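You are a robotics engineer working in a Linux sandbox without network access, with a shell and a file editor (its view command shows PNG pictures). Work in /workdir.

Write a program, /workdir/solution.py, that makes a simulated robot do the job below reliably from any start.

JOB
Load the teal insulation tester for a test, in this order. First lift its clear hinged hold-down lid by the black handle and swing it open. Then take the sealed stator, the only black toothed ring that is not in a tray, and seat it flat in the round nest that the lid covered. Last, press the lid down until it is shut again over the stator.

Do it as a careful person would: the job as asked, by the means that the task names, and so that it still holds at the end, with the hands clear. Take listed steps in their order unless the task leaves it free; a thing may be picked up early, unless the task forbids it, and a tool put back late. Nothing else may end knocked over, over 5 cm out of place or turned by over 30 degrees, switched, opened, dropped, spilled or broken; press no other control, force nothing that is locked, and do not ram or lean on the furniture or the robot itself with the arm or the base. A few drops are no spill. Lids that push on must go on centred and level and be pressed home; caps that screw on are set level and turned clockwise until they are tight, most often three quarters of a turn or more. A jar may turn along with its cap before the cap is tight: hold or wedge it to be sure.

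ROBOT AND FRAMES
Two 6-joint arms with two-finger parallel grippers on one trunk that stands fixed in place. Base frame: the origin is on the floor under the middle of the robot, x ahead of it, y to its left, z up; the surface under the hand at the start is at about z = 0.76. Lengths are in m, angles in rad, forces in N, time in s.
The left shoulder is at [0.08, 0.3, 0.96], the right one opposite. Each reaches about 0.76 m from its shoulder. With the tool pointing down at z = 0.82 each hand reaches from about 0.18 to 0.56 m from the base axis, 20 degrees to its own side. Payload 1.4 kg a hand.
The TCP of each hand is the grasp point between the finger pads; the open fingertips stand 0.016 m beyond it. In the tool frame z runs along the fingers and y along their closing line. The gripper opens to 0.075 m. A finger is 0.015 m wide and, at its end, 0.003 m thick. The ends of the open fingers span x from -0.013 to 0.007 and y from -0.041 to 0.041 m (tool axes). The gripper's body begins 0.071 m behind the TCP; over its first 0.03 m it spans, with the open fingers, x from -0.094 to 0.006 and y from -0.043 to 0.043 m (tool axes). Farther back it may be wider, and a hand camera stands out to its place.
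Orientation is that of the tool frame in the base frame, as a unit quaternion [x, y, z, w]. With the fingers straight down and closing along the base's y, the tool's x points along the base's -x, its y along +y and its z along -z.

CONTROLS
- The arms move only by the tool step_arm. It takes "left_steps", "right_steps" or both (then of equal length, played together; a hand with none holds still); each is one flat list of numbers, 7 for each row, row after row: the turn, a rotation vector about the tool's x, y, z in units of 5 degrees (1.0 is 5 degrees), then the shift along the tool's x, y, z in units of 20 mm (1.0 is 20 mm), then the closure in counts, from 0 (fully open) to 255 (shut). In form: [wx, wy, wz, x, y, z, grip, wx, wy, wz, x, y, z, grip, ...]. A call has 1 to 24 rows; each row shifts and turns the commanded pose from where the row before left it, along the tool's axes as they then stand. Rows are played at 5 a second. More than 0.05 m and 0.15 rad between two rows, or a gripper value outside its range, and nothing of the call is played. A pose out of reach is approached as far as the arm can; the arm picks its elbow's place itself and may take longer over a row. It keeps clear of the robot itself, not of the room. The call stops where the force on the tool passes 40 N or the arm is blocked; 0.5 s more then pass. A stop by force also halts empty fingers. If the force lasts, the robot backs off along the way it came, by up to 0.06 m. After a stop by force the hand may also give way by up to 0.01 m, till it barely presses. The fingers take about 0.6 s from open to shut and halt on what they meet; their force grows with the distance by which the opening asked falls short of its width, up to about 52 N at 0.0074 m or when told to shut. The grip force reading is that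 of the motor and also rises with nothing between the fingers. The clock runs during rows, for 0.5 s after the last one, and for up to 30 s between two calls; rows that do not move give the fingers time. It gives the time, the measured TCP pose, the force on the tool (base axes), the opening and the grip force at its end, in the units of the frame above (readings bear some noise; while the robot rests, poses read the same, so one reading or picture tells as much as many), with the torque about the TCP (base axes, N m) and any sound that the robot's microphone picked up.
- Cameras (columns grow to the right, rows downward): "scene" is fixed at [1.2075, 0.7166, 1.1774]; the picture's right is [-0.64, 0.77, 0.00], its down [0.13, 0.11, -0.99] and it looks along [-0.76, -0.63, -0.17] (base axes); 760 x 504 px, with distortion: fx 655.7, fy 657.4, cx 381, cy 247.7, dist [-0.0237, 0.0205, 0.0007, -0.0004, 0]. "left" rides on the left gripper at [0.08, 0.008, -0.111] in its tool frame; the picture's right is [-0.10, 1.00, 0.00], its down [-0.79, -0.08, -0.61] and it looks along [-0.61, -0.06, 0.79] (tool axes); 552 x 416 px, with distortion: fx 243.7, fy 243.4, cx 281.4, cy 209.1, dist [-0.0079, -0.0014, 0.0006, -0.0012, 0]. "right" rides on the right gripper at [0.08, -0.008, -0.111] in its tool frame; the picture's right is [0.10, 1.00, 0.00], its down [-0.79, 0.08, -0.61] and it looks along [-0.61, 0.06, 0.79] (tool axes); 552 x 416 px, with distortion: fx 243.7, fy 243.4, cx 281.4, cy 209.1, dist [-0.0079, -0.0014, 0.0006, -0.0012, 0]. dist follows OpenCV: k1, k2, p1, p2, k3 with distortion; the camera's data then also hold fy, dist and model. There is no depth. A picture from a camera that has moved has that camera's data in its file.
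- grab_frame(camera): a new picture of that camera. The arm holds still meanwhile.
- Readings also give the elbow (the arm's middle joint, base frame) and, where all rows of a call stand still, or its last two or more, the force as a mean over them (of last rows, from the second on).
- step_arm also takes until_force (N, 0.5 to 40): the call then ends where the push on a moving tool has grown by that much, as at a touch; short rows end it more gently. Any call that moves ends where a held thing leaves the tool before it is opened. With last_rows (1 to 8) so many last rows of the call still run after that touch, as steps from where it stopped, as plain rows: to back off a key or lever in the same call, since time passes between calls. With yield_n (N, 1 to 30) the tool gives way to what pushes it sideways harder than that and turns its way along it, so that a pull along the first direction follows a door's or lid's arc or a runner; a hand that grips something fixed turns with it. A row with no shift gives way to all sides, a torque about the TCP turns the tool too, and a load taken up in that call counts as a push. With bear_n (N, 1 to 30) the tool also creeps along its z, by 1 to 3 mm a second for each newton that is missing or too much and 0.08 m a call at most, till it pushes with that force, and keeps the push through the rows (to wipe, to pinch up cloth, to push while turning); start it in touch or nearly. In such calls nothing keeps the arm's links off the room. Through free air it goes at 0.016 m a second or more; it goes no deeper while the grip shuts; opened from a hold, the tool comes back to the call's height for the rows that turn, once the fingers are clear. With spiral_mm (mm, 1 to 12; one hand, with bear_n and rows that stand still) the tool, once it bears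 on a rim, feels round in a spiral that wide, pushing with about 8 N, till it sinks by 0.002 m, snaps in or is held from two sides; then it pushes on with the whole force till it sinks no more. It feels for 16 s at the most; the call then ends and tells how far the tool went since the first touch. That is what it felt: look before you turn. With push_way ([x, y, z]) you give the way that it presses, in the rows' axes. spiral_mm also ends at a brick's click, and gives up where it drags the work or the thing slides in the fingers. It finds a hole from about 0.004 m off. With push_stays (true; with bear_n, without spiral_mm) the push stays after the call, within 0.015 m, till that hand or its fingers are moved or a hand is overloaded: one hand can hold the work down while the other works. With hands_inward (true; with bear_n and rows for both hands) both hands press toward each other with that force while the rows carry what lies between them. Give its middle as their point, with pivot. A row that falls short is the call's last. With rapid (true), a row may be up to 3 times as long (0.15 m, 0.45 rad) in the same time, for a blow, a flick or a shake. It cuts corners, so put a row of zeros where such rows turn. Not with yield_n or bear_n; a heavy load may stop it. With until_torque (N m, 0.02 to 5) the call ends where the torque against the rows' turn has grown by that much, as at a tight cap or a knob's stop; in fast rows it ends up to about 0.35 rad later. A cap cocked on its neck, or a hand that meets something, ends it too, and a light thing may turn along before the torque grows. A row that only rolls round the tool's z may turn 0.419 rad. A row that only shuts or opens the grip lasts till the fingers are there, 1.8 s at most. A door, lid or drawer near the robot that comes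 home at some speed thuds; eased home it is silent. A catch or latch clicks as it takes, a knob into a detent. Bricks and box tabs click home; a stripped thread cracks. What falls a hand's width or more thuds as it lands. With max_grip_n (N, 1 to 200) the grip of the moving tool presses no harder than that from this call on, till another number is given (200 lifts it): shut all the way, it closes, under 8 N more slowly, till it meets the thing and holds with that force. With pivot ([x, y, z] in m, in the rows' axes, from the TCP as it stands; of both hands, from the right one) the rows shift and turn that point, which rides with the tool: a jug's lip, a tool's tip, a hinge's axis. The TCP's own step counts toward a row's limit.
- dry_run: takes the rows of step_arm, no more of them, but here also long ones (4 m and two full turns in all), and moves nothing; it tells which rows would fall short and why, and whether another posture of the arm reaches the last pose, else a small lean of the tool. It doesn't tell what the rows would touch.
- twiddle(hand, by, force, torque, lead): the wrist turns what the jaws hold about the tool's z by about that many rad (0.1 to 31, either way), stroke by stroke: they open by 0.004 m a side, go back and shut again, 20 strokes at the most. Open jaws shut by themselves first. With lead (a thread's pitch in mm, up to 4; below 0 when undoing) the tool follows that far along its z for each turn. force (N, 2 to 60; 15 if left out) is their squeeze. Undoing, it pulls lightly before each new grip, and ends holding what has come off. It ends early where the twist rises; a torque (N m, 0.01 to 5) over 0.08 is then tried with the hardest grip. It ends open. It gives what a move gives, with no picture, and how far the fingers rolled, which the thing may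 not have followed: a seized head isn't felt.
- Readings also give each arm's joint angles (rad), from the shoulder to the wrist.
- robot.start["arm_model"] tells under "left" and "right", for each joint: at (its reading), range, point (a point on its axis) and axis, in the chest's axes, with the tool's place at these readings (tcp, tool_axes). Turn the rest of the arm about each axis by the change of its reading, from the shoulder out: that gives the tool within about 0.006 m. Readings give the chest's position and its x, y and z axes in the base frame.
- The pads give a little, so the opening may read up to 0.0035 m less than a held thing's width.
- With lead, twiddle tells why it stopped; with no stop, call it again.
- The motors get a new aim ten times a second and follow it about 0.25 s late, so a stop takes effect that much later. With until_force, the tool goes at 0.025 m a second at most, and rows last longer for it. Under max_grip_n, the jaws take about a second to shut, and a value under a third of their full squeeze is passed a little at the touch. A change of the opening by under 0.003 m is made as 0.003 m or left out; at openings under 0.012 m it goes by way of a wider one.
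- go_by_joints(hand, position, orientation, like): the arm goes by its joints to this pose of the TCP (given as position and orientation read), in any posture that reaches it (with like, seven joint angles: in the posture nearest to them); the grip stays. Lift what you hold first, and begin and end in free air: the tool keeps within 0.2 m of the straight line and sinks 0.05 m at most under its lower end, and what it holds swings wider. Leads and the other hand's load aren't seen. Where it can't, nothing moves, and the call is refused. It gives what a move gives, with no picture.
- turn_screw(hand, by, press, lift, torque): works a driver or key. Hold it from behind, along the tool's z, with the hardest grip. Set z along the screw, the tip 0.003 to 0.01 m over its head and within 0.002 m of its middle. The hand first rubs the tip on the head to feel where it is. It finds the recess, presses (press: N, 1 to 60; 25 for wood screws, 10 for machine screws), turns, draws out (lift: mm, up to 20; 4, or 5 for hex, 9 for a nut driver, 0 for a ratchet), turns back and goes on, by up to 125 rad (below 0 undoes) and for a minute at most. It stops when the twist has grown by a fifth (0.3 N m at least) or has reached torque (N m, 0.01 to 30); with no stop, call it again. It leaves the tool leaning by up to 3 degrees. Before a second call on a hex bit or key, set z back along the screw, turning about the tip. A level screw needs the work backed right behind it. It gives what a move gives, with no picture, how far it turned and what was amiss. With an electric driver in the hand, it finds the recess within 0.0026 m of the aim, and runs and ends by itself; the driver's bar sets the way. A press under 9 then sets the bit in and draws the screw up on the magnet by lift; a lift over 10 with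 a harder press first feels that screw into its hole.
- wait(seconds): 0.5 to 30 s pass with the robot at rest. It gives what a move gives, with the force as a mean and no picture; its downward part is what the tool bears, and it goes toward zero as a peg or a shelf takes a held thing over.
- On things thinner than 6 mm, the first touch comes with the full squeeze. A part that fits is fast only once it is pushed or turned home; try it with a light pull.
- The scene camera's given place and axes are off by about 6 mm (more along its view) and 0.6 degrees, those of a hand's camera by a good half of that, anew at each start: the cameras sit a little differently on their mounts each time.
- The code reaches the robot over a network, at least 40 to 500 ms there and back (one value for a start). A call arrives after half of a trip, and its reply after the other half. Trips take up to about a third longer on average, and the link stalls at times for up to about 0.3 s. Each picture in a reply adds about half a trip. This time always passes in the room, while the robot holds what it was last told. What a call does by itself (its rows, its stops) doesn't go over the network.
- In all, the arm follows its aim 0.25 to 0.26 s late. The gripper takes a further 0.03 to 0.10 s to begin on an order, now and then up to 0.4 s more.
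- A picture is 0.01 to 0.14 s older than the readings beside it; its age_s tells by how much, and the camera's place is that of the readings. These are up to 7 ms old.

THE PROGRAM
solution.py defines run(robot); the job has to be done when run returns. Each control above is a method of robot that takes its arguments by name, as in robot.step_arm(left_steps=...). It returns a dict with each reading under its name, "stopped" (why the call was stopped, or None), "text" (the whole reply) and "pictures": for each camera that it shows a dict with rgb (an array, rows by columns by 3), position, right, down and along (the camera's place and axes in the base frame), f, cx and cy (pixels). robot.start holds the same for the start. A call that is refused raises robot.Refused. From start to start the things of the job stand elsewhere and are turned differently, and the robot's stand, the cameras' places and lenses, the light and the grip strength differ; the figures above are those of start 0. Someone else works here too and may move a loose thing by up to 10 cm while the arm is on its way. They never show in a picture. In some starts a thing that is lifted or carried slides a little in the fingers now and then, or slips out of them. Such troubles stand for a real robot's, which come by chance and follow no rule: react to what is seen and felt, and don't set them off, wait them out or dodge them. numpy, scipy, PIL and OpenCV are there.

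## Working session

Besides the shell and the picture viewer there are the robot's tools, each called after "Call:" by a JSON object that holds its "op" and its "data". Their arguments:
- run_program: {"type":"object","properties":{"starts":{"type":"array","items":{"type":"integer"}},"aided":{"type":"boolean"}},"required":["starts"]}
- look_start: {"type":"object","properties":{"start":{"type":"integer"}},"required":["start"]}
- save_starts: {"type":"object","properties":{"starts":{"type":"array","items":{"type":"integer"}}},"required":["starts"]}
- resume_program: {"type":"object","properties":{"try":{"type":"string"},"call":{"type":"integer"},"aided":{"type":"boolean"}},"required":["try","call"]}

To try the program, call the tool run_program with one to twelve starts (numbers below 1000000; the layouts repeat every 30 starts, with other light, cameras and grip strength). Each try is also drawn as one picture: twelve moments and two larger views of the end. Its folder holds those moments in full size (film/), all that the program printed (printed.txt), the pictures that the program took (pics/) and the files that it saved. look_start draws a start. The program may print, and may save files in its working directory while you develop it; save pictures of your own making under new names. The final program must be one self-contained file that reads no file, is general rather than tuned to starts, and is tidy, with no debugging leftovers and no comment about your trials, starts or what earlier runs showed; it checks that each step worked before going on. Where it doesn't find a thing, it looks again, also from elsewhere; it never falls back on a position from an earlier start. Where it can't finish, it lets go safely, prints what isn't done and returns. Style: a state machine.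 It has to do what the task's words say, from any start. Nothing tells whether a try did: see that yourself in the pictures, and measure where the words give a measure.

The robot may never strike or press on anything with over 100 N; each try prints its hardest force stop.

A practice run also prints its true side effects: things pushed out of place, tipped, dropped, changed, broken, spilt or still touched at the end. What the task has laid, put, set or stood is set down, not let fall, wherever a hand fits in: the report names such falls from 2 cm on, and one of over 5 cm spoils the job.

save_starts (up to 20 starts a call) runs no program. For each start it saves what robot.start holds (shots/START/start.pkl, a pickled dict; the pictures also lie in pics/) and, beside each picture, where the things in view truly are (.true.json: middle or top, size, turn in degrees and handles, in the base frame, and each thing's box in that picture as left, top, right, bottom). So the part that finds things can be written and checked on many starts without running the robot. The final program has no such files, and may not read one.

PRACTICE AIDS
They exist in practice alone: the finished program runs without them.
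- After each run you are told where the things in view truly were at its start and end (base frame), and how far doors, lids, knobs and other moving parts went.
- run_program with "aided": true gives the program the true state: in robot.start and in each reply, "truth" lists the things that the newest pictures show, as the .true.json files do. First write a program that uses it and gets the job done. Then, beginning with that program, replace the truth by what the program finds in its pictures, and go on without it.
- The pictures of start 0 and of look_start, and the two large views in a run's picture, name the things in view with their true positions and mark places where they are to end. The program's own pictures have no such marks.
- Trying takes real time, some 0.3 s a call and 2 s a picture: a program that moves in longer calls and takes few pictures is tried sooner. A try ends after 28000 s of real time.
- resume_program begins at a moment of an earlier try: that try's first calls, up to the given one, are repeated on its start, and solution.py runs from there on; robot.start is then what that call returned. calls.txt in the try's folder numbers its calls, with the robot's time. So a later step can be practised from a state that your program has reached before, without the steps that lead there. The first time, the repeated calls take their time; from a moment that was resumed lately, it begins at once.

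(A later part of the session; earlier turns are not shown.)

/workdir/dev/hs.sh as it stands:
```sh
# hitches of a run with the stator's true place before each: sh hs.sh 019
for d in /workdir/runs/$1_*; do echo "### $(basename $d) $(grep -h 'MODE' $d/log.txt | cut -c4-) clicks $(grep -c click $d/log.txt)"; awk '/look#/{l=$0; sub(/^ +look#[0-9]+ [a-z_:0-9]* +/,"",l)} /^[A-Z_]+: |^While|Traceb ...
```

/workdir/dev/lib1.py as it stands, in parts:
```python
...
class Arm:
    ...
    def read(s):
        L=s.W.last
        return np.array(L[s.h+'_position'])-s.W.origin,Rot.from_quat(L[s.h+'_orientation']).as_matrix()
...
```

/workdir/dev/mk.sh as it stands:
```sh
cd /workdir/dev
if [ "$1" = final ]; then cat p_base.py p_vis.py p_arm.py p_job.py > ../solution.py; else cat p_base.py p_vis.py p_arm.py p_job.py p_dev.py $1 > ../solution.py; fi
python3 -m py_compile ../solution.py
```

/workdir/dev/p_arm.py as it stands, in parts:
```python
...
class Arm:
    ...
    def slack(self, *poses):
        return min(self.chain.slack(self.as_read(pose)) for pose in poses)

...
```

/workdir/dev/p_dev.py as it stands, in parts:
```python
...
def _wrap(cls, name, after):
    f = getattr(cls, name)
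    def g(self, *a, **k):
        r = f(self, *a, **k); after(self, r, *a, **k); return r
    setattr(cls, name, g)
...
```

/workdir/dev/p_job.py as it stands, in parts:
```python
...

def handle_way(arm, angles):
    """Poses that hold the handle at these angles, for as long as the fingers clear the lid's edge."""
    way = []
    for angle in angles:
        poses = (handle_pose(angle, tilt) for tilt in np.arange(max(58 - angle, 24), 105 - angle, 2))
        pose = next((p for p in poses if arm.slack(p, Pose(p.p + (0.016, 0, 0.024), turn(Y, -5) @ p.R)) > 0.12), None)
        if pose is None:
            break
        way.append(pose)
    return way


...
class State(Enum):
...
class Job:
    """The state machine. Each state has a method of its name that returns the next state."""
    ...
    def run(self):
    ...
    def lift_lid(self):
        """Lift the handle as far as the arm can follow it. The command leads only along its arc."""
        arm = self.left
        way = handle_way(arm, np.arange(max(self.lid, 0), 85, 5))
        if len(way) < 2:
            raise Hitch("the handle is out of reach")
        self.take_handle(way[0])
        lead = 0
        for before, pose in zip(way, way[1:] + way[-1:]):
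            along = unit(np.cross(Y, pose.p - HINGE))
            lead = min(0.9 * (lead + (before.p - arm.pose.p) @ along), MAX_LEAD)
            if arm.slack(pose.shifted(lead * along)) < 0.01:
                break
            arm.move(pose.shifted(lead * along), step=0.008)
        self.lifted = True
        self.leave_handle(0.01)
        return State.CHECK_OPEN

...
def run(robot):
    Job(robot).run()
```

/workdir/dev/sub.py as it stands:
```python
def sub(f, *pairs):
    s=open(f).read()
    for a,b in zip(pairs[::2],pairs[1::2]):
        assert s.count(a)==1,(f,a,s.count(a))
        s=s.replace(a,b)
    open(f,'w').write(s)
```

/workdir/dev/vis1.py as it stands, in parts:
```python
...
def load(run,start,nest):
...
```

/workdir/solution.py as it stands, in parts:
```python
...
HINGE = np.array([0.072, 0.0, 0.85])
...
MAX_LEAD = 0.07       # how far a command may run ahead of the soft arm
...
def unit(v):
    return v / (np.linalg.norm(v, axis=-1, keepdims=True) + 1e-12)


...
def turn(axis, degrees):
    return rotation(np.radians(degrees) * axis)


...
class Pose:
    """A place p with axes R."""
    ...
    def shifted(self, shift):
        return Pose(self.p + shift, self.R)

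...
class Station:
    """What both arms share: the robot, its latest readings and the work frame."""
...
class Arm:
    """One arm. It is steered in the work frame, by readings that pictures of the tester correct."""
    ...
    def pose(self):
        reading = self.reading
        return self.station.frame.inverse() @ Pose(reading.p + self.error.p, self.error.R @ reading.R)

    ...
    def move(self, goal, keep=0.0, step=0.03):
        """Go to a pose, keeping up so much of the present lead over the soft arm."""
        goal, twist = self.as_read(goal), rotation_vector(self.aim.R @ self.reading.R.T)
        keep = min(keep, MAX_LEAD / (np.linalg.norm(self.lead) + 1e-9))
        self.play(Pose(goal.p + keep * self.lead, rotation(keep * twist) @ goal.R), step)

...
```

```bash
cd /workdir/dev; sh hs.sh 021; for s in 161 162 165 169 120 160; do f=../runs/021_start$s/log.txt; echo "$s $(grep -E '^==' $f | tr -d '=' | tr '\n' ' ') $(grep -o 'LID [-0-9.]*' $f | tr '\n' ' ')"; done; for s in 162 165; do echo "#### $s"; grep -E '^lift_lid|^leave_h' ../runs/021_start$s/log.txt | cut -c18-260 | sed 's/  */ /g'; done
```

```text
### 021_start120  clicks 0
   Not done: seat the stator  <LID 95.0 ST [-196.  -88.  760.] yaw 28.0 tilt 0>
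### 021_start160  clicks 0
   Not done: seat the stator  <LID 95.0 ST [-255. -184.  760.] yaw 7.0 tilt 0>
### 021_start161  clicks 0
   Not done: seat the stator  <LID 95.0 ST [-231. -210.  760.] yaw 14.0 tilt 0>
### 021_start162  clicks 0
   Not done: seat the stator  <LID 95.0 ST [-228. -145.  760.] yaw 3.0 tilt 0>
### 021_start165  clicks 0
   CHECK_OPEN: the left arm was stopped: stopped in row 15 (left hand): the arm was blocked;   <LID -0.0 ST [-203. -226.  760.] yaw 40.0 tilt 0>
   Not done: seat the stator  <LID 94.8 ST [-203. -226.  760.] yaw 40.0 tilt 0>
### 021_start169  clicks 0
   Not done: seat the stator  <LID 95.0 ST [-237.  -39.  760.] yaw 37.0 tilt 0>
161  FIND_TESTER  CHECK_OPEN  LIFT_LID  CHECK_OPEN  PUSH_LID  CHECK_OPEN  LID -0.0 LID -0.0 LID -0.0 LID 74.4 LID 95.0 
162  FIND_TESTER  CHECK_OPEN  LIFT_LID  CHECK_OPEN  PUSH_LID  CHECK_OPEN  LID -0.0 LID -0.0 LID -0.0 LID 43.1 LID 95.0 
165  FIND_TESTER  CHECK_OPEN  LIFT_LID  CHECK_OPEN  FIND_TESTER  CHECK_OPEN  PUSH_LID  CHECK_OPEN  LID -0.0 LID -0.0 LID -0.0 LID 51.0 LID 51.0 LID 94.8 
169  FIND_TESTER  CHECK_OPEN  LIFT_LID  CHECK_OPEN  PUSH_LID  CHECK_OPEN  LID -0.0 LID -0.0 LID -0.0 LID 73.7 LID 95.0 
120  FIND_TESTER  CHECK_OPEN  LIFT_LID  CHECK_OPEN  PUSH_LID  CHECK_OPEN  LID -0.0 LID -0.0 LID -0.0 LID 73.0 LID 95.0 
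160  FIND_TESTER  CHECK_OPEN  LIFT_LID  CHECK_OPEN  PUSH_LID  CHECK_OPEN  LID -0.0 LID -0.0 LID -0.0 LID 76.6 LID 95.0 
#### 162
l t21 k0.0 pos [-33.2 -12.5 880.9] err [ -1.7 -0.5 -10.9] [ 0.9 0.2 -0.4] lead [ 1.7 0.5 10.9] w 0.0097 5.3 F [ 0 0 -4] 
l t22 k0.0 pos [-31.4 -12.2 882.2] err [ -7.8 -0.2 -26.3] [ 2. 2.6 -0.1] lead [ 7.8 0.2 26.3] w 0.0101 5.6 F [-3 -1 -6] 
l t24 k0.0 pos [-19.7 -11.6 907.7] err [ -9.2 0.4 -21.2] [ 2. 2.2 -0.6] lead [ 9.2 -0.4 21.2] w 0.0101 5.9 F [-5 1 -4] 
l t24 k0.0 pos [-14.7 -12.1 913.4] err [ -9.3 -0.1 -19.5] [ 2.2 2. -0.5] lead [ 9.3 0.1 19.5] w 0.0101 5.7 F [ 0 -1 -4] 
l t25 k0.0 pos [ -9.5 -12. 917. ] err [-10.5 0. -21.2] [ 2.5 2.6 -0.6] lead [10.5 -0. 21.2] w 0.0101 5.7 F [-10 1 -6] 
l t26 k0.0 pos [ -1. -11.9 923.8] err [-11. 0.1 -21.2] [ 2.3 2.7 -0.9] lead [11. -0.1 21.2] w 0.0101 5.0 F [-8 2 -6] 
l t27 k0.0 pos [ 7.3 -12. 929.6] err [-10.8 0. -20.1] [ 2.3 2.8 -0.9] lead [10.8 -0. 20.1] w 0.0101 5.6 F [-7 1 -5] 
l t28 k0.0 pos [ 12.4 -11.9 933.3] err [-13.4 0.1 -19.9] [ 2.4 3.3 -0.8] lead [13.4 -0.1 19.9] w 0.0101 5.7 F [-15 4 -7] 
l t29 k0.0 pos [ 21.4 -12.5 939.7] err [-14.5 -0.5 -17.7] [ 2.1 3.6 -0.9] lead [14.5 0.5 17.7] w 0.0101 5.2 F [-14 4 -7] 
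l t30 k0.0 pos [ 34.9 -15.2 964.1] err [-9.7 -3.2 4.3] [ 0.8 0.8 -1.2] lead [ 9.7 3.2 -4.3] w 0.0101 5.8 F [-18 4 -2] 
l t31 k0.0 pos [ 25.4 -11.4 935.2] err [-18.3 0.6 -23. ] [ 2.1 5.6 -1.1] lead [18.3 -0.6 23. ] w 0.0101 5.6 F [15 -5 3] 
l t32 k0.0 pos [ 27. -13.5 944.1] err [ 1.6 -2.1 -1.1] [-0.2 -0.7 -0.3] lead [-1.6 2.1 1.1] w 0.0101 5.3 F [12 -4 3] 
opening 0.018 -> 0.0179 0.0 pos [ 24.7 -13. 947.6] 
l t34 k1 pos [ 2.6 3.6 1005.7] err [ 1.5 -0.1 -5.7] [0.4 0.5 0.7] lead [-0.8 1.7 3.3] w 0.0179 0.0 F [-11 4 -4] 
#### 165
l t24 k0.0 pos [-36.2 -11. 881.2] err [ -4.9 1. -11.1] [ 1.3 0.7 -0.5] lead [ 4.9 -1. 11.1] w 0.0096 27.1 F [ 0 -1 -3] 
l t25 k0.0 pos [-36.9 -10.1 885.3] err [-14. 1.9 -24.5] [ 1.8 3.1 -0.9] lead [14. -1.9 24.5] w 0.0096 26.4 F [ 1 -2 -6] 
l t27 k0.0 pos [-29.5 -9.7 907.4] err [-19.8 2.3 -22.8] [ 1.9 4.6 -1.3] lead [19.8 -2.3 22.8] w 0.0099 27.1 F [-3 1 -3] 
l t28 k0.0 pos [-24.9 -9.6 918.1] err [-23.6 2.4 -20.4] [ 2. 5.1 -1.6] lead [23.6 -2.4 20.4] w 0.0096 27.3 F [-13 4 -2] 
l t30 k0.0 pos [-19.3 -9.5 928.2] err [-26.4 2.5 -16.8] [ 1.9 5.6 -2. ] lead [26.4 -2.5 16.8] w 0.0096 26.6 F [-11 4 -2] 
l t31 k0.0 pos [-12.7 -9.6 937.6] err [-28.3 2.4 -12.7] [ 1.9 5.7 -2. ] lead [28.3 -2.4 12.7] w 0.0096 27.0 F [-15 5 -2] 
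l t32 k0.0 pos [ -5.2 -9.9 945.7] err [-29.2 2.1 -8.7] [ 2. 5.7 -2.2] lead [29.2 -2.1 8.7] w 0.0096 26.9 F [-12 4 -1] 
l t33 k0.0 pos [ 4.4 -9.8 952.3] err [-28.3 2.2 -5.5] [ 1.8 5.3 -1.8] lead [28.3 -2.2 5.5] w 0.0096 26.9 F [-10 3 -1] 
l t34 k0.0 pos [ 18. -10.6 958.7] err [-22.9 1.4 -1.4] [ 1.3 4. -1.8] lead [22.9 -1.4 1.4] w 0.0096 25.9 F [-8 4 0] 
l t35 k0.0 pos [ 24.5 -11. 961. ] err [-21.1 1. 0.8] [ 1.3 3.3 -1.8] lead [21.1 -1. -0.8] w 0.0096 25.3 F [-11 3 -1] 
l t36 k0.0 pos [ 24.1 -11.2 961.7] err [-0.4 -0.2 -9.3] [ 0. 0.4 -0.3] lead [0.4 0.2 9.3] w 0.0092 25.4 F [-7 3 -5] 
opening 0.018 -> 0.0185 0.2 pos [ 23.7 -11.2 962.7] 
l t39 k1 pos [ 0.5 6.4 1007.8] err [ -0.3 0.2 -18.7] [1. 3. 0.4] lead [ 1.1 -0. 27. ] w 0.0185 0.0 F [ 5 -2 -2] 
```

```bash
cd /workdir/dev; awk '/^leave_handle/{f=1} /== PUSH_LID/{f=0} f' ../runs/021_start165/log.txt | cut -c1-260 | sed 's/  */ /g'; grep -n "" ../runs/021_start165/calls.txt | sed -n 28,36p | cut -c1-200;  for s in 161 169; do echo "#### $s"; grep -E '^lift_lid|^leave_h' ../runs/021_start$s/log.txt | cut -c18-260 | sed 's/  */ /g' | tail -9; done
```

```text
leave_handle:836 l t36 k0.0 pos [ 24.1 -11.2 961.7] err [-0.4 -0.2 -9.3] [ 0. 0.4 -0.3] lead [0.4 0.2 9.3] w 0.0092 25.4 F [-7 3 -5] 
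leave_handle:837 opening 0.018 -> 0.0185 0.2 pos [ 23.7 -11.2 962.7] 
leave_handle:838 l t39 k1 pos [ 0.5 6.4 1007.8] err [ -0.3 0.2 -18.7] [1. 3. 0.4] lead [ 1.1 -0. 27. ] w 0.0185 0.0 F [ 5 -2 -2] 
== CHECK_OPEN
 !! step_arm {'stopped in row 15 (left hand)': 'the arm was blocked; the commanded pose is now the measured one'}
CHECK_OPEN: the left arm was stopped: stopped in row 15 (left hand): the arm was blocked; the commanded pose is now the measured one
withdraw:790 l t45 k0.0 pos [-158.7 41.5 948.1] err [-0.1 -0.1 0. ] [0. 0. 0.] lead [0.1 0.1 0. ] w 0.0185 0.1 F [-1 2 -3] 
== FIND_TESTER
find_tester:921 opening 0.075 -> 0.0749 0.1 pos [-156. 39.2 952.3] 
find_tester:925 l t48 k0.0 pos [-178.8 40.7 992.6] err [ 4.2 -4.9 2.6] [-0.7 -0.7 0.1] lead [-4.2 4.9 -2.6] w 0.0749 0.0 F [ 0 -1 -4] 
 look#3 find_tester:926 LID 51.0 ST [-203. -226. 760.] yaw 40.0 tilt 0
 fit tester 184 0.68 [ -2.9 4.3 823.3] tilt 1.2 yaw 359.3
 fit tester 188 0.7 [ -2.9 4.4 823.3] tilt 1.2 yaw 359.2
== CHECK_OPEN
inspections:802 l t50 k0.0 pos [-144. 30. 979.6] err [ 6. -5. 14.6] [-1.2 -1.4 -0.6] lead [ -6. 5. -14.6] w 0.0749 0.0 F [1 1 1] 
inspections:803 opening 0.075 -> 0.0749 0.0 pos [-144.1 30. 979.5] 
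 look#4 inspections:804 LID 51.0 ST [-203. -226. 760.] yaw 40.0 tilt 0
 fit tester 188 0.7 [ 2.2 1. 811.1] tilt 0.2 yaw 0.0
 sight True error [-14.5 16. 10.9] [-4.1 -2.7 0. ]
 lid 49.5
28:28 37.7 s step_arm
29:29 39.4 s step_arm
30:30 39.7 s dry_run
31:31 44.0 s step_arm
32:32 45.0 s step_arm
33:33 46.4 s step_arm
34:34 47.8 s step_arm
35:35 48.1 s grab_frame
36:36 48.7 s dry_run
#### 161
l t32 k0.0 pos [ 37.3 -9.3 952.1] err [-22.9 2.7 -11.6] [ 1.4 5.1 -1.3] lead [22.9 -2.7 11.6] w 0.0099 32.3 F [-11 5 -3] 
l t33 k0.0 pos [ 47.9 -9.7 954.9] err [-20.3 2.3 -8.9] [ 1.4 4.5 -1.3] lead [20.3 -2.3 8.9] w 0.0097 32.5 F [-17 6 -4] 
l t34 k0.0 pos [ 55.6 -9.8 956.5] err [-19.2 2.2 -6.8] [ 1.3 4.1 -1.3] lead [19.2 -2.2 6.8] w 0.0097 31.5 F [-17 6 -3] 
l t35 k0.0 pos [ 63.3 -9.9 958.4] err [-19.8 2.1 -4.1] [ 1.1 4.2 -1.3] lead [19.8 -2.1 4.1] w 0.0097 32.9 F [ 6 -2 4] 
l t36 k0.0 pos [ 77.2 -9.8 957.9] err [-15.8 2.2 -3.2] [ 1. 3.5 -1.2] lead [15.8 -2.2 3.2] w 0.0097 31.6 F [-15 6 -2] 
l t37 k0.0 pos [ 78.7 -10.2 959. ] err [-10.6 1.8 -2.2] [ 1. 2.5 -1.3] lead [10.6 -1.8 2.2] w 0.0095 30.6 F [11 -4 6] 
l t37 k0.0 pos [ 77.4 -11.6 959.9] err [-1.3 -1.4 -9.1] [ 0.2 0.6 -0.3] lead [1.3 1.4 9.1] w 0.0095 30.2 F [-3 1 -4] 
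opening 0.018 -> 0.0185 0.6 pos [ 78. -10.7 967. ] 
l t40 k1 pos [ 51.2 5.9 1020.1] err [ 1.8 -1.4 -8.2] [0.5 0.6 0.4] lead [-1.1 1.9 10.2] w 0.0185 0.0 F [ 2 -1 -1] 
#### 169
l t40 k0.0 pos [ 46.2 -11.6 951.5] err [-18.3 0.4 -11.5] [0.7 4.7 0.9] lead [18.3 -0.4 11.5] w 0.0099 27.3 F [-14 2 -4] 
l t42 k0.0 pos [ 57.2 -11.5 953.9] err [-16.3 0.5 -9.2] [0.7 4.2 1. ] lead [16.3 -0.5 9.2] w 0.0098 27.5 F [-12 2 -3] 
l t43 k0.0 pos [ 65.7 -11.2 955.3] err [-15. 0.8 -7.1] [0.5 3.7 0.8] lead [15. -0.8 7.1] w 0.0098 27.7 F [-8 1 -1] 
l t44 k0.0 pos [ 74.6 -11.2 955.9] err [-14. 0.8 -5.4] [0.5 3.2 0.5] lead [14. -0.8 5.4] w 0.0098 27.3 F [-9 2 -2] 
l t45 k0.0 pos [ 84.4 -11.1 955.6] err [-12.5 0.9 -4. ] [0.4 2.7 0.6] lead [12.5 -0.9 4. ] w 0.0097 27.0 F [-10 2 -2] 
l t46 k0.0 pos [ 84.5 -11. 956. ] err [-11.1 1. -3.7] [0.4 2.7 0.6] lead [11.1 -1. 3.7] w 0.0097 27.3 F [-6 0 -2] 
l t47 k0.0 pos [ 80.5 -11.1 956.1] err [-4. -0.1 -9.9] [0.5 1.3 0.1] lead [4. 0.1 9.9] w 0.0098 27.3 F [-12 1 -7] 
opening 0.018 -> 0.0178 0.1 pos [ 81. -11.4 957.9] 
l t50 k1 pos [ 63.4 4.2 1019.1] err [ 5.9 -1.1 -2.6] [ 0.1 -0.1 0.4] lead [-2.4 1.5 10.7] w 0.0178 0.1 F [-1 -1 -2] 
```

```bash
cd /workdir/dev; cat > t_lift.py <<'EOF'

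_wrap(Arm, 'move', lambda s, r, *a, **k: print('   q', np.round(s.station.readings[s.name+'_joint angles'], 2), 'slack cmd', round(s.chain.slack(s.aim), 2), 'read', round(s.chain.slack(s.reading), 2), s.station.readings['text'][:0]))
def main(robot):
    j = Job(robot)
    print(robot.start['arm_model']['left']['range'])
    j.find_stator = lambda: State.DONE
    j.run()
EOF
sh mk.sh t_lift.py
```

```text
(no output)
```

Call:
{"op": "run_program", "data": {"starts": [162,165], "aided": true}}

```text
start 162: the program ran to its end; ended at 66 s after 52 calls; force stops 0; side effects: none; picture: runs/022_start162/film.png
truly, at the start (base frame, m): tester lid middle [0.592, 0.065, 0.847], turned to -0.0 degrees (shut 0.0, open 95.0); sealed stator middle [0.367, -0.08, 0.773], turned -42.0 degrees; tester nest top [0.595, 0.065, 0.812], turned -90.0 degrees; rubber stamp middle [0.36, 0.39, 0.799], turned -86.0 degrees; pad of batch slips middle [0.375, 0.24, 0.764], turned -86.0 degrees; rag middle [0.38, -0.422, 0.769], its own corners [[0.3, -0.411, 0.761], [0.306, -0.497, 0.77], [0.468, -0.413, 0.766], [0.447, -0.359, 0.76]], 58% lying open; ink pad middle [0.535, 0.365, 0.768], turned -90.0 degrees; marker pen middle [0.52, 0.235, 0.769], turned -8.0 degrees; grooved block middle [0.36, -0.458, 0.765], turned -63.0 degrees; drip pan middle [0.577, -0.39, 0.768], turned -88.0 degrees; nozzle cap middle [0.57, -0.45, 0.784], turned -90.0 degrees; test button middle [0.56, -0.08, 0.814], slid to -0.0 (shut 0.0, open 0.004); contact pad middle [0.595, 0.065, 0.837], slid to -0.0 (shut 0.0, open 0.003); sealant tube middle [0.428, -0.585, 0.77], turned 122.0 degrees; tester power switch middle [0.608, -0.03, 0.822], turned to -0.0 degrees (shut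 0.0, open 50.0); insulation tester cord middle [0.733, 0.27, 0.769]
truly, at the end (base frame, m): tester lid middle [0.671, 0.065, 0.925], turned to 95.0 degrees (shut 0.0, open 95.0); sealed stator middle [0.367, -0.08, 0.773], turned -42.0 degrees; tester nest top [0.595, 0.065, 0.812], turned -90.0 degrees; rag middle [0.38, -0.422, 0.769], its own corners [[0.3, -0.411, 0.761], [0.306, -0.497, 0.77], [0.468, -0.413, 0.766], [0.447, -0.359, 0.76]], 58% lying open; grooved block middle [0.36, -0.458, 0.765], turned -63.0 degrees; rubber stamp middle [0.36, 0.39, 0.799], turned -86.0 degrees; pad of batch slips middle [0.375, 0.24, 0.764], turned -86.0 degrees; sealant tube middle [0.428, -0.585, 0.77], turned 122.0 degrees; ink pad middle [0.535, 0.365, 0.768], turned -90.0 degrees; marker pen middle [0.52, 0.235, 0.769], turned -8.0 degrees; nozzle cap middle [0.57, -0.45, 0.784], turned -90.0 degrees; drip pan middle [0.577, -0.39, 0.768], turned -88.0 degrees; bare stator middle [0.39, -0.754, 0.802], turned -90.0 degrees; bare stator middle [0.388, -0.756, 0.774], turned -109.0 degrees; bare stator middle [0.498, -0.756, 0.774], turned -58.0 degrees; contact pad middle [0.66, 0.065, 0.923], slid to -0.0 (shut 0.0, open 0.003)
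truly, parts that move: tester lid turns from 0 (shut) to 95 (open) degrees: -0 at the start, -0 to 95 on the way, 95 at the end; test button slides from 0 (shut) to 4 (open) mm: -0 at the start, -0 to -0 on the way, -0 at the end; contact pad slides from 0 (shut) to 3 (open) mm: -0 at the start, -0 to -0 on the way, -0 at the end; tester power switch turns from 0 (shut) to 50 (open) degrees: -0 at the start, -0 to -0 on the way, -0 at the end; solvent spray trigger turns from 0 (shut) to 20 (open) degrees: -0 at the start, -0 to -0 on the way, -0 at the end
Not done: seat the stator

start 165: the program ran to its end; ended at 74 s after 52 calls; force stops 0; side effects: none; picture: runs/022_start165/film.png
truly, at the start (base frame, m): tester lid middle [0.542, 0.065, 0.847], turned to -0.0 degrees (shut 0.0, open 95.0); sealed stator middle [0.342, -0.161, 0.773], turned -95.0 degrees; tester nest top [0.545, 0.065, 0.812], turned -90.0 degrees; pad of batch slips middle [0.325, 0.24, 0.764], turned -86.0 degrees; ink pad middle [0.485, 0.365, 0.768], turned -90.0 degrees; rubber stamp middle [0.31, 0.39, 0.799], turned -86.0 degrees; marker pen middle [0.47, 0.235, 0.769], turned -8.0 degrees; rag middle [0.33, -0.422, 0.769], its own corners [[0.25, -0.411, 0.761], [0.256, -0.497, 0.77], [0.418, -0.413, 0.766], [0.397, -0.359, 0.76]], 58% lying open; drip pan middle [0.527, -0.39, 0.768], turned -88.0 degrees; grooved block middle [0.31, -0.458, 0.765], turned -63.0 degrees; nozzle cap middle [0.52, -0.45, 0.784], turned -90.0 degrees; test button middle [0.51, -0.08, 0.814], slid to -0.0 (shut 0.0, open 0.004); contact pad middle [0.545, 0.065, 0.837], slid to -0.0 (shut 0.0, open 0.003); sealant tube middle [0.378, -0.585, 0.77], turned 122.0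 degrees; insulation tester cord middle [0.683, 0.27, 0.769]; tester power switch middle [0.558, -0.03, 0.822], turned to -0.0 degrees (shut 0.0, open 50.0)
truly, at the end (base frame, m): tester lid middle [0.621, 0.065, 0.925], turned to 94.9 degrees (shut 0.0, open 95.0); sealed stator middle [0.342, -0.161, 0.773], turned -95.0 degrees; tester nest top [0.545, 0.065, 0.812], turned -90.0 degrees; rag middle [0.33, -0.422, 0.769], its own corners [[0.25, -0.411, 0.761], [0.256, -0.497, 0.77], [0.418, -0.413, 0.766], [0.397, -0.359, 0.76]], 58% lying open; grooved block middle [0.31, -0.458, 0.765], turned -63.0 degrees; rubber stamp middle [0.31, 0.39, 0.799], turned -86.0 degrees; pad of batch slips middle [0.325, 0.24, 0.764], turned -86.0 degrees; ink pad middle [0.485, 0.365, 0.768], turned -90.0 degrees; marker pen middle [0.47, 0.235, 0.769], turned -8.0 degrees; sealant tube middle [0.378, -0.585, 0.77], turned 122.0 degrees; nozzle cap middle [0.52, -0.45, 0.784], turned -90.0 degrees; drip pan middle [0.527, -0.39, 0.768], turned -88.0 degrees; bare stator middle [0.34, -0.754, 0.802], turned -90.0 degrees; contact pad middle [0.61, 0.065, 0.923], slid to -0.0 (shut 0.0, open 0.003); bare stator middle [0.338, -0.756, 0.774], turned -109.0 degrees; insulation tester plug middle [0.71, 0.383, 0.835], turned 0.0 degrees
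truly, parts that move: tester lid turns from 0 (shut) to 95 (open) degrees: -0 at the start, -0 to 95 on the way, 94.9 at the end; test button slides from 0 (shut) to 4 (open) mm: -0 at the start, -0 to -0 on the way, -0 at the end; contact pad slides from 0 (shut) to 3 (open) mm: -0 at the start, -0 to -0 on the way, -0 at the end; tester power switch turns from 0 (shut) to 50 (open) degrees: -0 at the start, -0 to -0 on the way, -0 at the end; solvent spray trigger turns from 0 (shut) to 20 (open) degrees: -0 at the start, -0 to -0 on the way, -0 at the end
Not done: seat the stator
```

```bash
cd /workdir/dev; head -1 ../runs/022_start162/log.txt; for s in 162 165; do echo "#### $s"; awk '/== LIFT_LID/{f=1} /== PUSH_LID/{f=0} f' ../runs/022_start$s/log.txt | grep -A1 -E '^lift_lid|^leave_h|^insp|LID ' | grep -v '^--' | sed 's/^lift_lid:[0-9]*//; s/  */ /g; s/err.*lead/lead/' | awk '{ if ($1=="q") print; else printf "\n%s", $0 }' | grep -v '^$' | tail -14 | cut -c1-200; done
```

```text
[[-2.58309, 3.01942], [-1.53589, 2.05949], [0.0, 0.0], [0.03491, 3.05433], [-1.53589, 1.53589], [0.03491, 3.10669], [-2.05949, 2.05949]]
#### 162
 l t23 k0.0 pos [-19.1 -12.3 902.6] lead [ 7.7 0.3 25. ] w 0.0097 25.1 F [-2 -2 -7]  q [0.39 0.52 0. 1.74 0.05 1.6 1.88] slack cmd 0.43 read 0.44 
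 l t24 k0.0 pos [-12.2 -12.3 909.9] lead [ 7.9 0.3 24.6] w 0.0094 25.2 F [-4 0 -6]  q [0.38 0.56 0. 1.59 0.25 1.56 1.89] slack cmd 0.4 read 0.42 
 l t25 k0.0 pos [ -5.5 -12.5 915.6] lead [ 8.3 0.5 24.6] w 0.0094 25.3 F [-8 2 -7]  q [0.37 0.62 0. 1.42 0.44 1.53 1.9 ] slack cmd 0.38 read 0.4 
 l t26 k0.0 pos [ 2.2 -12.3 921.3] lead [ 8.2 0.3 24.1] w 0.0094 24.8 F [-9 2 -7]  q [0.35 0.71 0. 1.2 0.65 1.49 1.9 ] slack cmd 0.37 read 0.4 
 l t27 k0.0 pos [ 8.7 -12.6 925.4] lead [ 9.1 0.6 24.2] w 0.0094 25.3 F [-10 2 -7]  q [0.34 0.8 0. 1. 0.83 1.46 1.9 ] slack cmd 0.37 read 0.4 
 l t28 k0.0 pos [ 11.7 -12.4 926.9] lead [14.7 0.4 26.8] w 0.0094 25.3 F [-12 2 -8]  q [0.34 0.84 0. 0.91 0.91 1.46 1.9 ] slack cmd 0.37 read 0.41 
 l t29 k0.0 pos [ 21.4 -13.1 932.8] lead [18. 1.1 26.5] w 0.0094 24.5 F [-4 -1 -4]  q [0.33 0.94 0. 0.69 1.04 1.44 1.89] slack cmd 0.17 read 0.21 
leave_handle:836 l t30 k0.0 pos [ 21. -14.3 932.5] lead [ 0.4 1.2 10.3] w 0.0094 25.2 F [-9 2 -5]  q [0.33 0.96 0. 0.66 1.06 1.44 1.89] slack cmd 0.14 read 0.19 
leave_handle:837 opening 0.018 -> 0.0175 0.1 pos [ 21.4 -14.3 933. ] 
leave_handle:838 l t33 k1 pos [ 13.6 -3.3 1027.3] lead [-13.6 5.9 -19.7] w 0.0175 0.0 F [-11 3 -6]  q [0.31 0.92 0. 0.4 1.26 1.44 1.88] slack cmd -0.1 read -0.05 
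inspections:802 l t36 k0.0 pos [-147.4 33.9 965.2] lead [-2.6 1.1 -0.2] w 0.0175 0.0 F [ 4 -3 2]  q [0.62 0.01 0. 2.04 0.17 1.98 0.36] slack cmd 1.0 read 1.01 
inspections:803 opening 0.075 -> 0.0749 0.1 pos [-144.3 33.4 971.2] 
 look#3 inspections:804 LID 39.6 ST [-228. -145. 760.] yaw 3.0 tilt 0
 fit tester 202 0.75 [ 4.8 -6. 808.5] tilt 0.5 yaw 0.1
#### 165
 l t29 k0.0 pos [-24.5 -9.9 917.5] lead [23.3 -2.1 21.3] w 0.0096 25.9 F [-10 3 -3]  q [0.39 0.56 0. 1.59 0.47 1.57 1.85] slack cmd 0.5 read 0.52 
 l t30 k0.0 pos [-18.9 -9.8 927.3] lead [26.2 -2.2 18.1] w 0.0096 25.7 F [-8 3 -2]  q [0.38 0.62 0. 1.41 0.66 1.54 1.86] slack cmd 0.47 read 0.5 
 l t32 k0.0 pos [-12.8 -10. 936. ] lead [28.8 -2. 14.7] w 0.0096 25.7 F [-15 5 -2]  q [0.36 0.71 0. 1.19 0.87 1.5 1.86] slack cmd 0.46 read 0.49 
 l t33 k0.0 pos [ -0.9 -10.1 947.7] lead [26. -1.9 7.7] w 0.0096 25.5 F [-3 1 2]  q [0.35 0.83 0. 0.92 1.08 1.48 1.86] slack cmd 0.42 read 0.45 
 l t34 k0.0 pos [ 5.3 -10.6 950.8] lead [24.9 -1.4 5.4] w 0.0096 24.9 F [-17 6 -4]  q [0.35 0.86 0. 0.87 1.1 1.48 1.86] slack cmd 0.36 read 0.38 
 l t35 k0.0 pos [ 16.3 -10.9 956.6] lead [22. -1.1 2.2] w 0.0092 24.3 F [-14 5 -2]  q [0.34 0.92 0. 0.75 1.15 1.48 1.85] slack cmd 0.25 read 0.26 
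 l t36 k0.0 pos [ 24.3 -10.2 955.5] lead [20.9 -1.8 4.6] w 0.0092 23.8 F [ 6 -2 5]  q [0.34 0.99 0. 0.61 1.22 1.48 1.85] slack cmd 0.14 read 0.14 
leave_handle:836 l t37 k0.0 pos [ 24.8 -10.6 957.8] lead [-0.5 0.4 7.7] w 0.0092 23.9 F [ 9 -3 3]  q [0.34 1.03 0. 0.52 1.28 1.48 1.84] slack cmd 0.06 read 0.05 
leave_handle:837 opening 0.018 -> 0.0182 0.0 pos [ 23.2 -10.8 964.1] 
leave_handle:838 l t40 k1 pos [ 3. 5. 1036.2] lead [-0.5 1.8 -6.4] w 0.0182 0.0 F [-4 2 -1]  q [0.32 0.98 0. 0.31 1.52 1.48 1.84] slack cmd -1.0 read -0.12 
inspections:802 l t44 k0.0 pos [-154.1 38.3 956.7] lead [ 4.1 -3.3 8.3] w 0.0182 0.0 F [ 0 0 -2]  q [0.65 0.04 0. 2.11 0.27 2. 0.36] slack cmd 0.96 read 0.94 
inspections:803 opening 0.075 -> 0.0749 0.0 pos [-151.6 35.8 961.6] 
 look#3 inspections:804 LID 50.2 ST [-203. -226. 760.] yaw 40.0 tilt 0
 fit tester 198 0.67 [ -1.2 5.9 822.5] tilt 1.0 yaw 359.5
```

```bash
cd /workdir/dev; cat > e8.py <<'EOF'
from sub import sub
sub('p_job.py',
'''def handle_way(arm, angles):
''', '''def along_arc(pose):
    return unit(np.cross(Y, pose.p - HINGE))


def leading(pose, lead):
    """The command that draws the handle on along its arc; the soft wrist gives way as well."""
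    return Pose(pose.p + lead * along_arc(pose), turn(Y, -170 * lead) @ pose.R)


def handle_way(arm, angles):
''',
'''arm.slack(p, Pose(p.p + (0.016, 0, 0.024), turn(Y, -5) @ p.R)) > 0.12''', '''arm.slack(p, leading(p, 0.025)) > 0.12''',
'''            along = unit(np.cross(Y, pose.p - HINGE))
            lead = min(0.9 * (lead + (before.p - arm.pose.p) @ along), MAX_LEAD)
            if arm.slack(pose.shifted(lead * along)) < 0.01:
                break
            arm.move(pose.shifted(lead * along), step=0.008)
''', '''            lead = min(0.9 * (lead + (before.p - arm.pose.p) @ along_arc(pose)), MAX_LEAD)
            if arm.slack(leading(pose, lead)) < 0.01:
                break
            arm.move(leading(pose, lead), step=0.008)
''')
EOF
python3 e8.py; sh mk.sh t_lift.py
cat > w1.py <<'EOF'
import sys, pickle, numpy as np
exec(open('/workdir/solution.py').read().split('# ---- development hooks')[0])
class R: pass
import glob
f=sorted(glob.glob('/workdir/shots/*/start.pkl'))[0]
r=R(); r.start=pickle.load(open(f,'rb')); st=Station(r); arm=Arm(st,'left')
for nx,ny in ((0.495,0.115),(0.545,0.065),(0.595,0.065),(0.595,0.015)):
  for e,pr in (((0,0,0),0),((-0.014,0.016,0.018),-3.6),((0.019,-0.006,-0.023),4)):
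    st.frame=Pose((nx,ny,0)); arm.error=Pose(e,turn(Y,pr))
    way=handle_way(arm,np.arange(0,85,5))
    print(nx,ny,e,5*(len(way)-1),[round(np.degrees(np.arccos(-(p.R@turn(Y,-15))[2,2]))) for p in way[6:]], 'elbow', np.round([arm.slack(p) for p in way[6:]],2)[-4:])
EOF
python3 w1.py
```

```text
0.495 0.115 (0, 0, 0) 80 [28, 24, 24, 24, 24, 24, 24, 24, 24, 24, 24] elbow [0.64 0.65 0.66 0.64]
0.495 0.115 (-0.014, 0.016, 0.018) 80 [28, 24, 24, 24, 24, 24, 24, 24, 24, 24, 24] elbow [0.57 0.59 0.52 0.42]
0.495 0.115 (0.019, -0.006, -0.023) 80 [28, 24, 24, 24, 24, 24, 24, 24, 24, 24, 24] elbow [0.65 0.67 0.68 0.69]
0.545 0.065 (0, 0, 0) 75 [28, 24, 24, 24, 24, 24, 24, 24, 26, 28] elbow [0.43 0.32 0.3  0.28]
0.545 0.065 (-0.014, 0.016, 0.018) 70 [28, 24, 24, 24, 24, 26, 28, 30, 32] elbow [0.35 0.33 0.3  0.28]
0.545 0.065 (0.019, -0.006, -0.023) 80 [28, 24, 24, 24, 24, 24, 24, 24, 24, 24, 24] elbow [0.49 0.49 0.39 0.29]
0.595 0.065 (0, 0, 0) 65 [28, 24, 24, 26, 28, 30, 34, 36] elbow [0.3  0.27 0.35 0.32]
0.595 0.065 (-0.014, 0.016, 0.018) 60 [28, 26, 30, 32, 34, 38, 40] elbow [0.3  0.27 0.34 0.31]
0.595 0.065 (0.019, -0.006, -0.023) 70 [28, 24, 24, 24, 24, 24, 26, 30, 32] elbow [0.29 0.27 0.35 0.33]
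0.595 0.015 (0, 0, 0) 60 [28, 24, 28, 30, 32, 36, 38] elbow [0.31 0.28 0.35 0.32]
0.595 0.015 (-0.014, 0.016, 0.018) 55 [30, 32, 34, 38, 40, 42] elbow [0.28 0.32 0.32 0.29]
0.595 0.015 (0.019, -0.006, -0.023) 65 [28, 24, 24, 24, 26, 28, 32, 34] elbow [0.31 0.28 0.35 0.33]
```

Call:
{"op": "run_program", "data": {"starts": [162,165,167,170], "aided": true}}

```text
start 162: the program ran to its end; ended at 66 s after 53 calls; force stops 0; side effects: none; picture: runs/023_start162/film.png
truly, at the start (base frame, m): tester lid middle [0.592, 0.065, 0.847], turned to -0.0 degrees (shut 0.0, open 95.0); sealed stator middle [0.367, -0.08, 0.773], turned -42.0 degrees; tester nest top [0.595, 0.065, 0.812], turned -90.0 degrees; rubber stamp middle [0.36, 0.39, 0.799], turned -86.0 degrees; pad of batch slips middle [0.375, 0.24, 0.764], turned -86.0 degrees; rag middle [0.38, -0.422, 0.769], its own corners [[0.3, -0.411, 0.761], [0.306, -0.497, 0.77], [0.468, -0.413, 0.766], [0.447, -0.359, 0.76]], 58% lying open; ink pad middle [0.535, 0.365, 0.768], turned -90.0 degrees; marker pen middle [0.52, 0.235, 0.769], turned -8.0 degrees; grooved block middle [0.36, -0.458, 0.765], turned -63.0 degrees; drip pan middle [0.577, -0.39, 0.768], turned -88.0 degrees; nozzle cap middle [0.57, -0.45, 0.784], turned -90.0 degrees; test button middle [0.56, -0.08, 0.814], slid to -0.0 (shut 0.0, open 0.004); contact pad middle [0.595, 0.065, 0.837], slid to -0.0 (shut 0.0, open 0.003); sealant tube middle [0.428, -0.585, 0.77], turned 122.0 degrees; tester power switch middle [0.608, -0.03, 0.822], turned to -0.0 degrees (shut 0.0, open 50.0); insulation tester cord middle [0.733, 0.27, 0.769]
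truly, at the end (base frame, m): tester lid middle [0.671, 0.065, 0.925], turned to 95.0 degrees (shut 0.0, open 95.0); sealed stator middle [0.367, -0.08, 0.773], turned -42.0 degrees; tester nest top [0.595, 0.065, 0.812], turned -90.0 degrees; rag middle [0.38, -0.422, 0.769], its own corners [[0.3, -0.411, 0.761], [0.306, -0.497, 0.77], [0.468, -0.413, 0.766], [0.447, -0.359, 0.76]], 58% lying open; grooved block middle [0.36, -0.458, 0.765], turned -63.0 degrees; rubber stamp middle [0.36, 0.39, 0.799], turned -86.0 degrees; pad of batch slips middle [0.375, 0.24, 0.764], turned -86.0 degrees; sealant tube middle [0.428, -0.585, 0.77], turned 122.0 degrees; ink pad middle [0.535, 0.365, 0.768], turned -90.0 degrees; marker pen middle [0.52, 0.235, 0.769], turned -8.0 degrees; nozzle cap middle [0.57, -0.45, 0.784], turned -90.0 degrees; drip pan middle [0.577, -0.39, 0.768], turned -88.0 degrees; bare stator middle [0.39, -0.754, 0.802], turned -90.0 degrees; bare stator middle [0.388, -0.756, 0.774], turned -109.0 degrees; bare stator middle [0.498, -0.756, 0.774], turned -58.0 degrees; contact pad middle [0.66, 0.065, 0.923], slid to -0.0 (shut 0.0, open 0.003)
truly, parts that move: tester lid turns from 0 (shut) to 95 (open) degrees: -0 at the start, -0 to 95 on the way, 95 at the end; test button slides from 0 (shut) to 4 (open) mm: -0 at the start, -0 to -0 on the way, -0 at the end; contact pad slides from 0 (shut) to 3 (open) mm: -0 at the start, -0 to -0 on the way, -0 at the end; tester power switch turns from 0 (shut) to 50 (open) degrees: -0 at the start, -0 to -0 on the way, -0 at the end
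Not done: seat the stator

start 165: the program ran to its end; ended at 76 s after 54 calls; force stops 0; side effects: none; picture: runs/023_start165/film.png
truly, at the start (base frame, m): tester lid middle [0.542, 0.065, 0.847], turned to -0.0 degrees (shut 0.0, open 95.0); sealed stator middle [0.342, -0.161, 0.773], turned -95.0 degrees; tester nest top [0.545, 0.065, 0.812], turned -90.0 degrees; pad of batch slips middle [0.325, 0.24, 0.764], turned -86.0 degrees; ink pad middle [0.485, 0.365, 0.768], turned -90.0 degrees; rubber stamp middle [0.31, 0.39, 0.799], turned -86.0 degrees; marker pen middle [0.47, 0.235, 0.769], turned -8.0 degrees; rag middle [0.33, -0.422, 0.769], its own corners [[0.25, -0.411, 0.761], [0.256, -0.497, 0.77], [0.418, -0.413, 0.766], [0.397, -0.359, 0.76]], 58% lying open; drip pan middle [0.527, -0.39, 0.768], turned -88.0 degrees; grooved block middle [0.31, -0.458, 0.765], turned -63.0 degrees; nozzle cap middle [0.52, -0.45, 0.784], turned -90.0 degrees; test button middle [0.51, -0.08, 0.814], slid to -0.0 (shut 0.0, open 0.004); contact pad middle [0.545, 0.065, 0.837], slid to -0.0 (shut 0.0, open 0.003); sealant tube middle [0.378, -0.585, 0.77], turned 122.0 degrees; insulation tester cord middle [0.683, 0.27, 0.769]; tester power switch middle [0.558, -0.03, 0.822], turned to -0.0 degrees (shut 0.0, open 50.0)
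truly, at the end (base frame, m): tester lid middle [0.621, 0.065, 0.925], turned to 95.0 degrees (shut 0.0, open 95.0); sealed stator middle [0.342, -0.161, 0.773], turned -95.0 degrees; tester nest top [0.545, 0.065, 0.812], turned -90.0 degrees; rag middle [0.33, -0.422, 0.769], its own corners [[0.25, -0.411, 0.761], [0.256, -0.497, 0.77], [0.418, -0.413, 0.766], [0.397, -0.359, 0.76]], 58% lying open; grooved block middle [0.31, -0.458, 0.765], turned -63.0 degrees; rubber stamp middle [0.31, 0.39, 0.799], turned -86.0 degrees; pad of batch slips middle [0.325, 0.24, 0.764], turned -86.0 degrees; ink pad middle [0.485, 0.365, 0.768], turned -90.0 degrees; marker pen middle [0.47, 0.235, 0.769], turned -8.0 degrees; sealant tube middle [0.378, -0.585, 0.77], turned 122.0 degrees; nozzle cap middle [0.52, -0.45, 0.784], turned -90.0 degrees; drip pan middle [0.527, -0.39, 0.768], turned -88.0 degrees; bare stator middle [0.34, -0.754, 0.802], turned -90.0 degrees; contact pad middle [0.61, 0.065, 0.923], slid to -0.0 (shut 0.0, open 0.003); bare stator middle [0.338, -0.756, 0.774], turned -109.0 degrees; bare stator middle [0.448, -0.756, 0.774], turned -58.0 degrees
truly, parts that move: tester lid turns from 0 (shut) to 95 (open) degrees: -0 at the start, -0 to 95 on the way, 95 at the end; test button slides from 0 (shut) to 4 (open) mm: -0 at the start, -0 to -0 on the way, -0 at the end; contact pad slides from 0 (shut) to 3 (open) mm: -0 at the start, -0 to -0 on the way, -0 at the end; tester power switch turns from 0 (shut) to 50 (open) degrees: -0 at the start, -0 to -0 on the way, -0 at the end; solvent spray trigger turns from 0 (shut) to 20 (open) degrees: -0 at the start, -0 to -0 on the way, -0 at the end
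Not done: seat the stator

start 167: the program ran to its end; ended at 89 s after 54 calls; force stops 0; side effects: none; picture: runs/023_start167/film.png
truly, at the start (base frame, m): tester lid middle [0.592, 0.015, 0.847], turned to -0.0 degrees (shut 0.0, open 95.0); sealed stator middle [0.376, -0.17, 0.773], turned -134.0 degrees; tester nest top [0.595, 0.015, 0.812], turned -90.0 degrees; rubber stamp middle [0.36, 0.34, 0.799], turned -86.0 degrees; pad of batch slips middle [0.375, 0.19, 0.764], turned -86.0 degrees; ink pad middle [0.535, 0.315, 0.768], turned -90.0 degrees; marker pen middle [0.52, 0.185, 0.769], turned -8.0 degrees; rag middle [0.38, -0.472, 0.769], its own corners [[0.3, -0.461, 0.761], [0.306, -0.547, 0.77], [0.468, -0.463, 0.766], [0.447, -0.409, 0.76]], 58% lying open; grooved block middle [0.36, -0.508, 0.765], turned -63.0 degrees; test button middle [0.56, -0.13, 0.814], slid to -0.0 (shut 0.0, open 0.004); drip pan middle [0.577, -0.44, 0.768], turned -88.0 degrees; nozzle cap middle [0.57, -0.5, 0.784], turned -90.0 degrees; tester power switch middle [0.608, -0.08, 0.822], turned to -0.0 degrees (shut 0.0, open 50.0); contact pad middle [0.595, 0.015, 0.837], slid to -0.0 (shut 0.0, open 0.003); sealant tube middle [0.428, -0.635, 0.77], turned 122.0 degrees; insulation tester cord middle [0.733, 0.22, 0.769]
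truly, at the end (base frame, m): tester lid middle [0.671, 0.015, 0.925], turned to 95.0 degrees (shut 0.0, open 95.0); sealed stator middle [0.376, -0.17, 0.773], turned -134.0 degrees; tester nest top [0.595, 0.015, 0.812], turned -90.0 degrees; rubber stamp middle [0.36, 0.34, 0.799], turned -86.0 degrees; rag middle [0.38, -0.472, 0.769], its own corners [[0.3, -0.461, 0.761], [0.306, -0.547, 0.77], [0.468, -0.463, 0.766], [0.447, -0.409, 0.76]], 58% lying open; grooved block middle [0.36, -0.508, 0.765], turned -63.0 degrees; pad of batch slips middle [0.375, 0.19, 0.764], turned -86.0 degrees; ink pad middle [0.535, 0.315, 0.768], turned -90.0 degrees; sealant tube middle [0.428, -0.635, 0.77], turned 122.0 degrees; marker pen middle [0.52, 0.185, 0.769], turned -8.0 degrees; nozzle cap middle [0.57, -0.5, 0.784], turned -90.0 degrees; drip pan middle [0.577, -0.44, 0.768], turned -88.0 degrees; bare stator middle [0.39, -0.804, 0.802], turned -90.0 degrees; bare stator middle [0.388, -0.806, 0.774], turned -109.0 degrees; insulation tester plug middle [0.76, 0.333, 0.835], turned 0.0 degrees; test button middle [0.56, -0.13, 0.814], slid to -0.0 (shut 0.0, open 0.004)
truly, parts that move: tester lid turns from 0 (shut) to 95 (open) degrees: -0 at the start, -0 to 95 on the way, 95 at the end; test button slides from 0 (shut) to 4 (open) mm: -0 at the start, -0 to -0 on the way, -0 at the end; tester power switch turns from 0 (shut) to 50 (open) degrees: -0 at the start, -0 to -0 on the way, -0 at the end; contact pad slides from 0 (shut) to 3 (open) mm: -0 at the start, -0 to -0 on the way, -0 at the end; solvent spray trigger turns from 0 (shut) to 20 (open) degrees: -0 at the start, -0 to -0 on the way, -0 at the end
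Not done: seat the stator

start 170: the program ran to its end; ended at 74 s after 53 calls; force stops 0; side effects: none; picture: runs/023_start170/film.png
truly, at the start (base frame, m): tester lid middle [0.592, 0.065, 0.847], turned to -0.0 degrees (shut 0.0, open 95.0); sealed stator middle [0.427, -0.059, 0.773], turned -137.0 degrees; tester nest top [0.595, 0.065, 0.812], turned -90.0 degrees; pad of batch slips middle [0.375, 0.24, 0.764], turned -86.0 degrees; rubber stamp middle [0.36, 0.39, 0.799], turned -86.0 degrees; rag middle [0.38, -0.422, 0.769], its own corners [[0.3, -0.411, 0.761], [0.306, -0.497, 0.77], [0.468, -0.413, 0.766], [0.447, -0.359, 0.76]], 58% lying open; ink pad middle [0.535, 0.365, 0.768], turned -90.0 degrees; marker pen middle [0.52, 0.235, 0.769], turned -8.0 degrees; grooved block middle [0.36, -0.458, 0.765], turned -63.0 degrees; drip pan middle [0.577, -0.39, 0.768], turned -88.0 degrees; test button middle [0.56, -0.08, 0.814], slid to -0.0 (shut 0.0, open 0.004); contact pad middle [0.595, 0.065, 0.837], slid to -0.0 (shut 0.0, open 0.003); sealant tube middle [0.428, -0.585, 0.77], turned 122.0 degrees; tester power switch middle [0.608, -0.03, 0.822], turned to -0.0 degrees (shut 0.0, open 50.0); insulation tester cord middle [0.733, 0.27, 0.769]; parts brush middle [0.77, -0.35, 0.777], turned -82.0 degrees
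truly, at the end (base frame, m): tester lid middle [0.671, 0.065, 0.925], turned to 95.0 degrees (shut 0.0, open 95.0); sealed stator middle [0.427, -0.059, 0.773], turned -137.0 degrees; tester nest top [0.595, 0.065, 0.812], turned -90.0 degrees; rubber stamp middle [0.36, 0.39, 0.799], turned -86.0 degrees; rag middle [0.38, -0.422, 0.769], its own corners [[0.3, -0.411, 0.761], [0.306, -0.497, 0.77], [0.468, -0.413, 0.766], [0.447, -0.359, 0.76]], 58% lying open; grooved block middle [0.36, -0.458, 0.765], turned -63.0 degrees; pad of batch slips middle [0.375, 0.24, 0.764], turned -86.0 degrees; sealant tube middle [0.428, -0.585, 0.77], turned 122.0 degrees; ink pad middle [0.535, 0.365, 0.768], turned -90.0 degrees; marker pen middle [0.52, 0.235, 0.769], turned -8.0 degrees; nozzle cap middle [0.57, -0.45, 0.784], turned -90.0 degrees; drip pan middle [0.577, -0.39, 0.768], turned -88.0 degrees; bare stator middle [0.39, -0.754, 0.802], turned -90.0 degrees; bare stator middle [0.388, -0.756, 0.774], turned -109.0 degrees; contact pad middle [0.66, 0.065, 0.923], slid to -0.0 (shut 0.0, open 0.003); bare stator middle [0.498, -0.756, 0.774], turned -58.0 degrees
truly, parts that move: tester lid turns from 0 (shut) to 95 (open) degrees: -0 at the start, -0 to 95 on the way, 95 at the end; test button slides from 0 (shut) to 4 (open) mm: -0 at the start, -0 to -0 on the way, -0 at the end; contact pad slides from 0 (shut) to 3 (open) mm: -0 at the start, -0 to -0 on the way, -0 at the end; tester power switch turns from 0 (shut) to 50 (open) degrees: -0 at the start, -0 to -0 on the way, -0 at the end
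Not done: seat the stator
```

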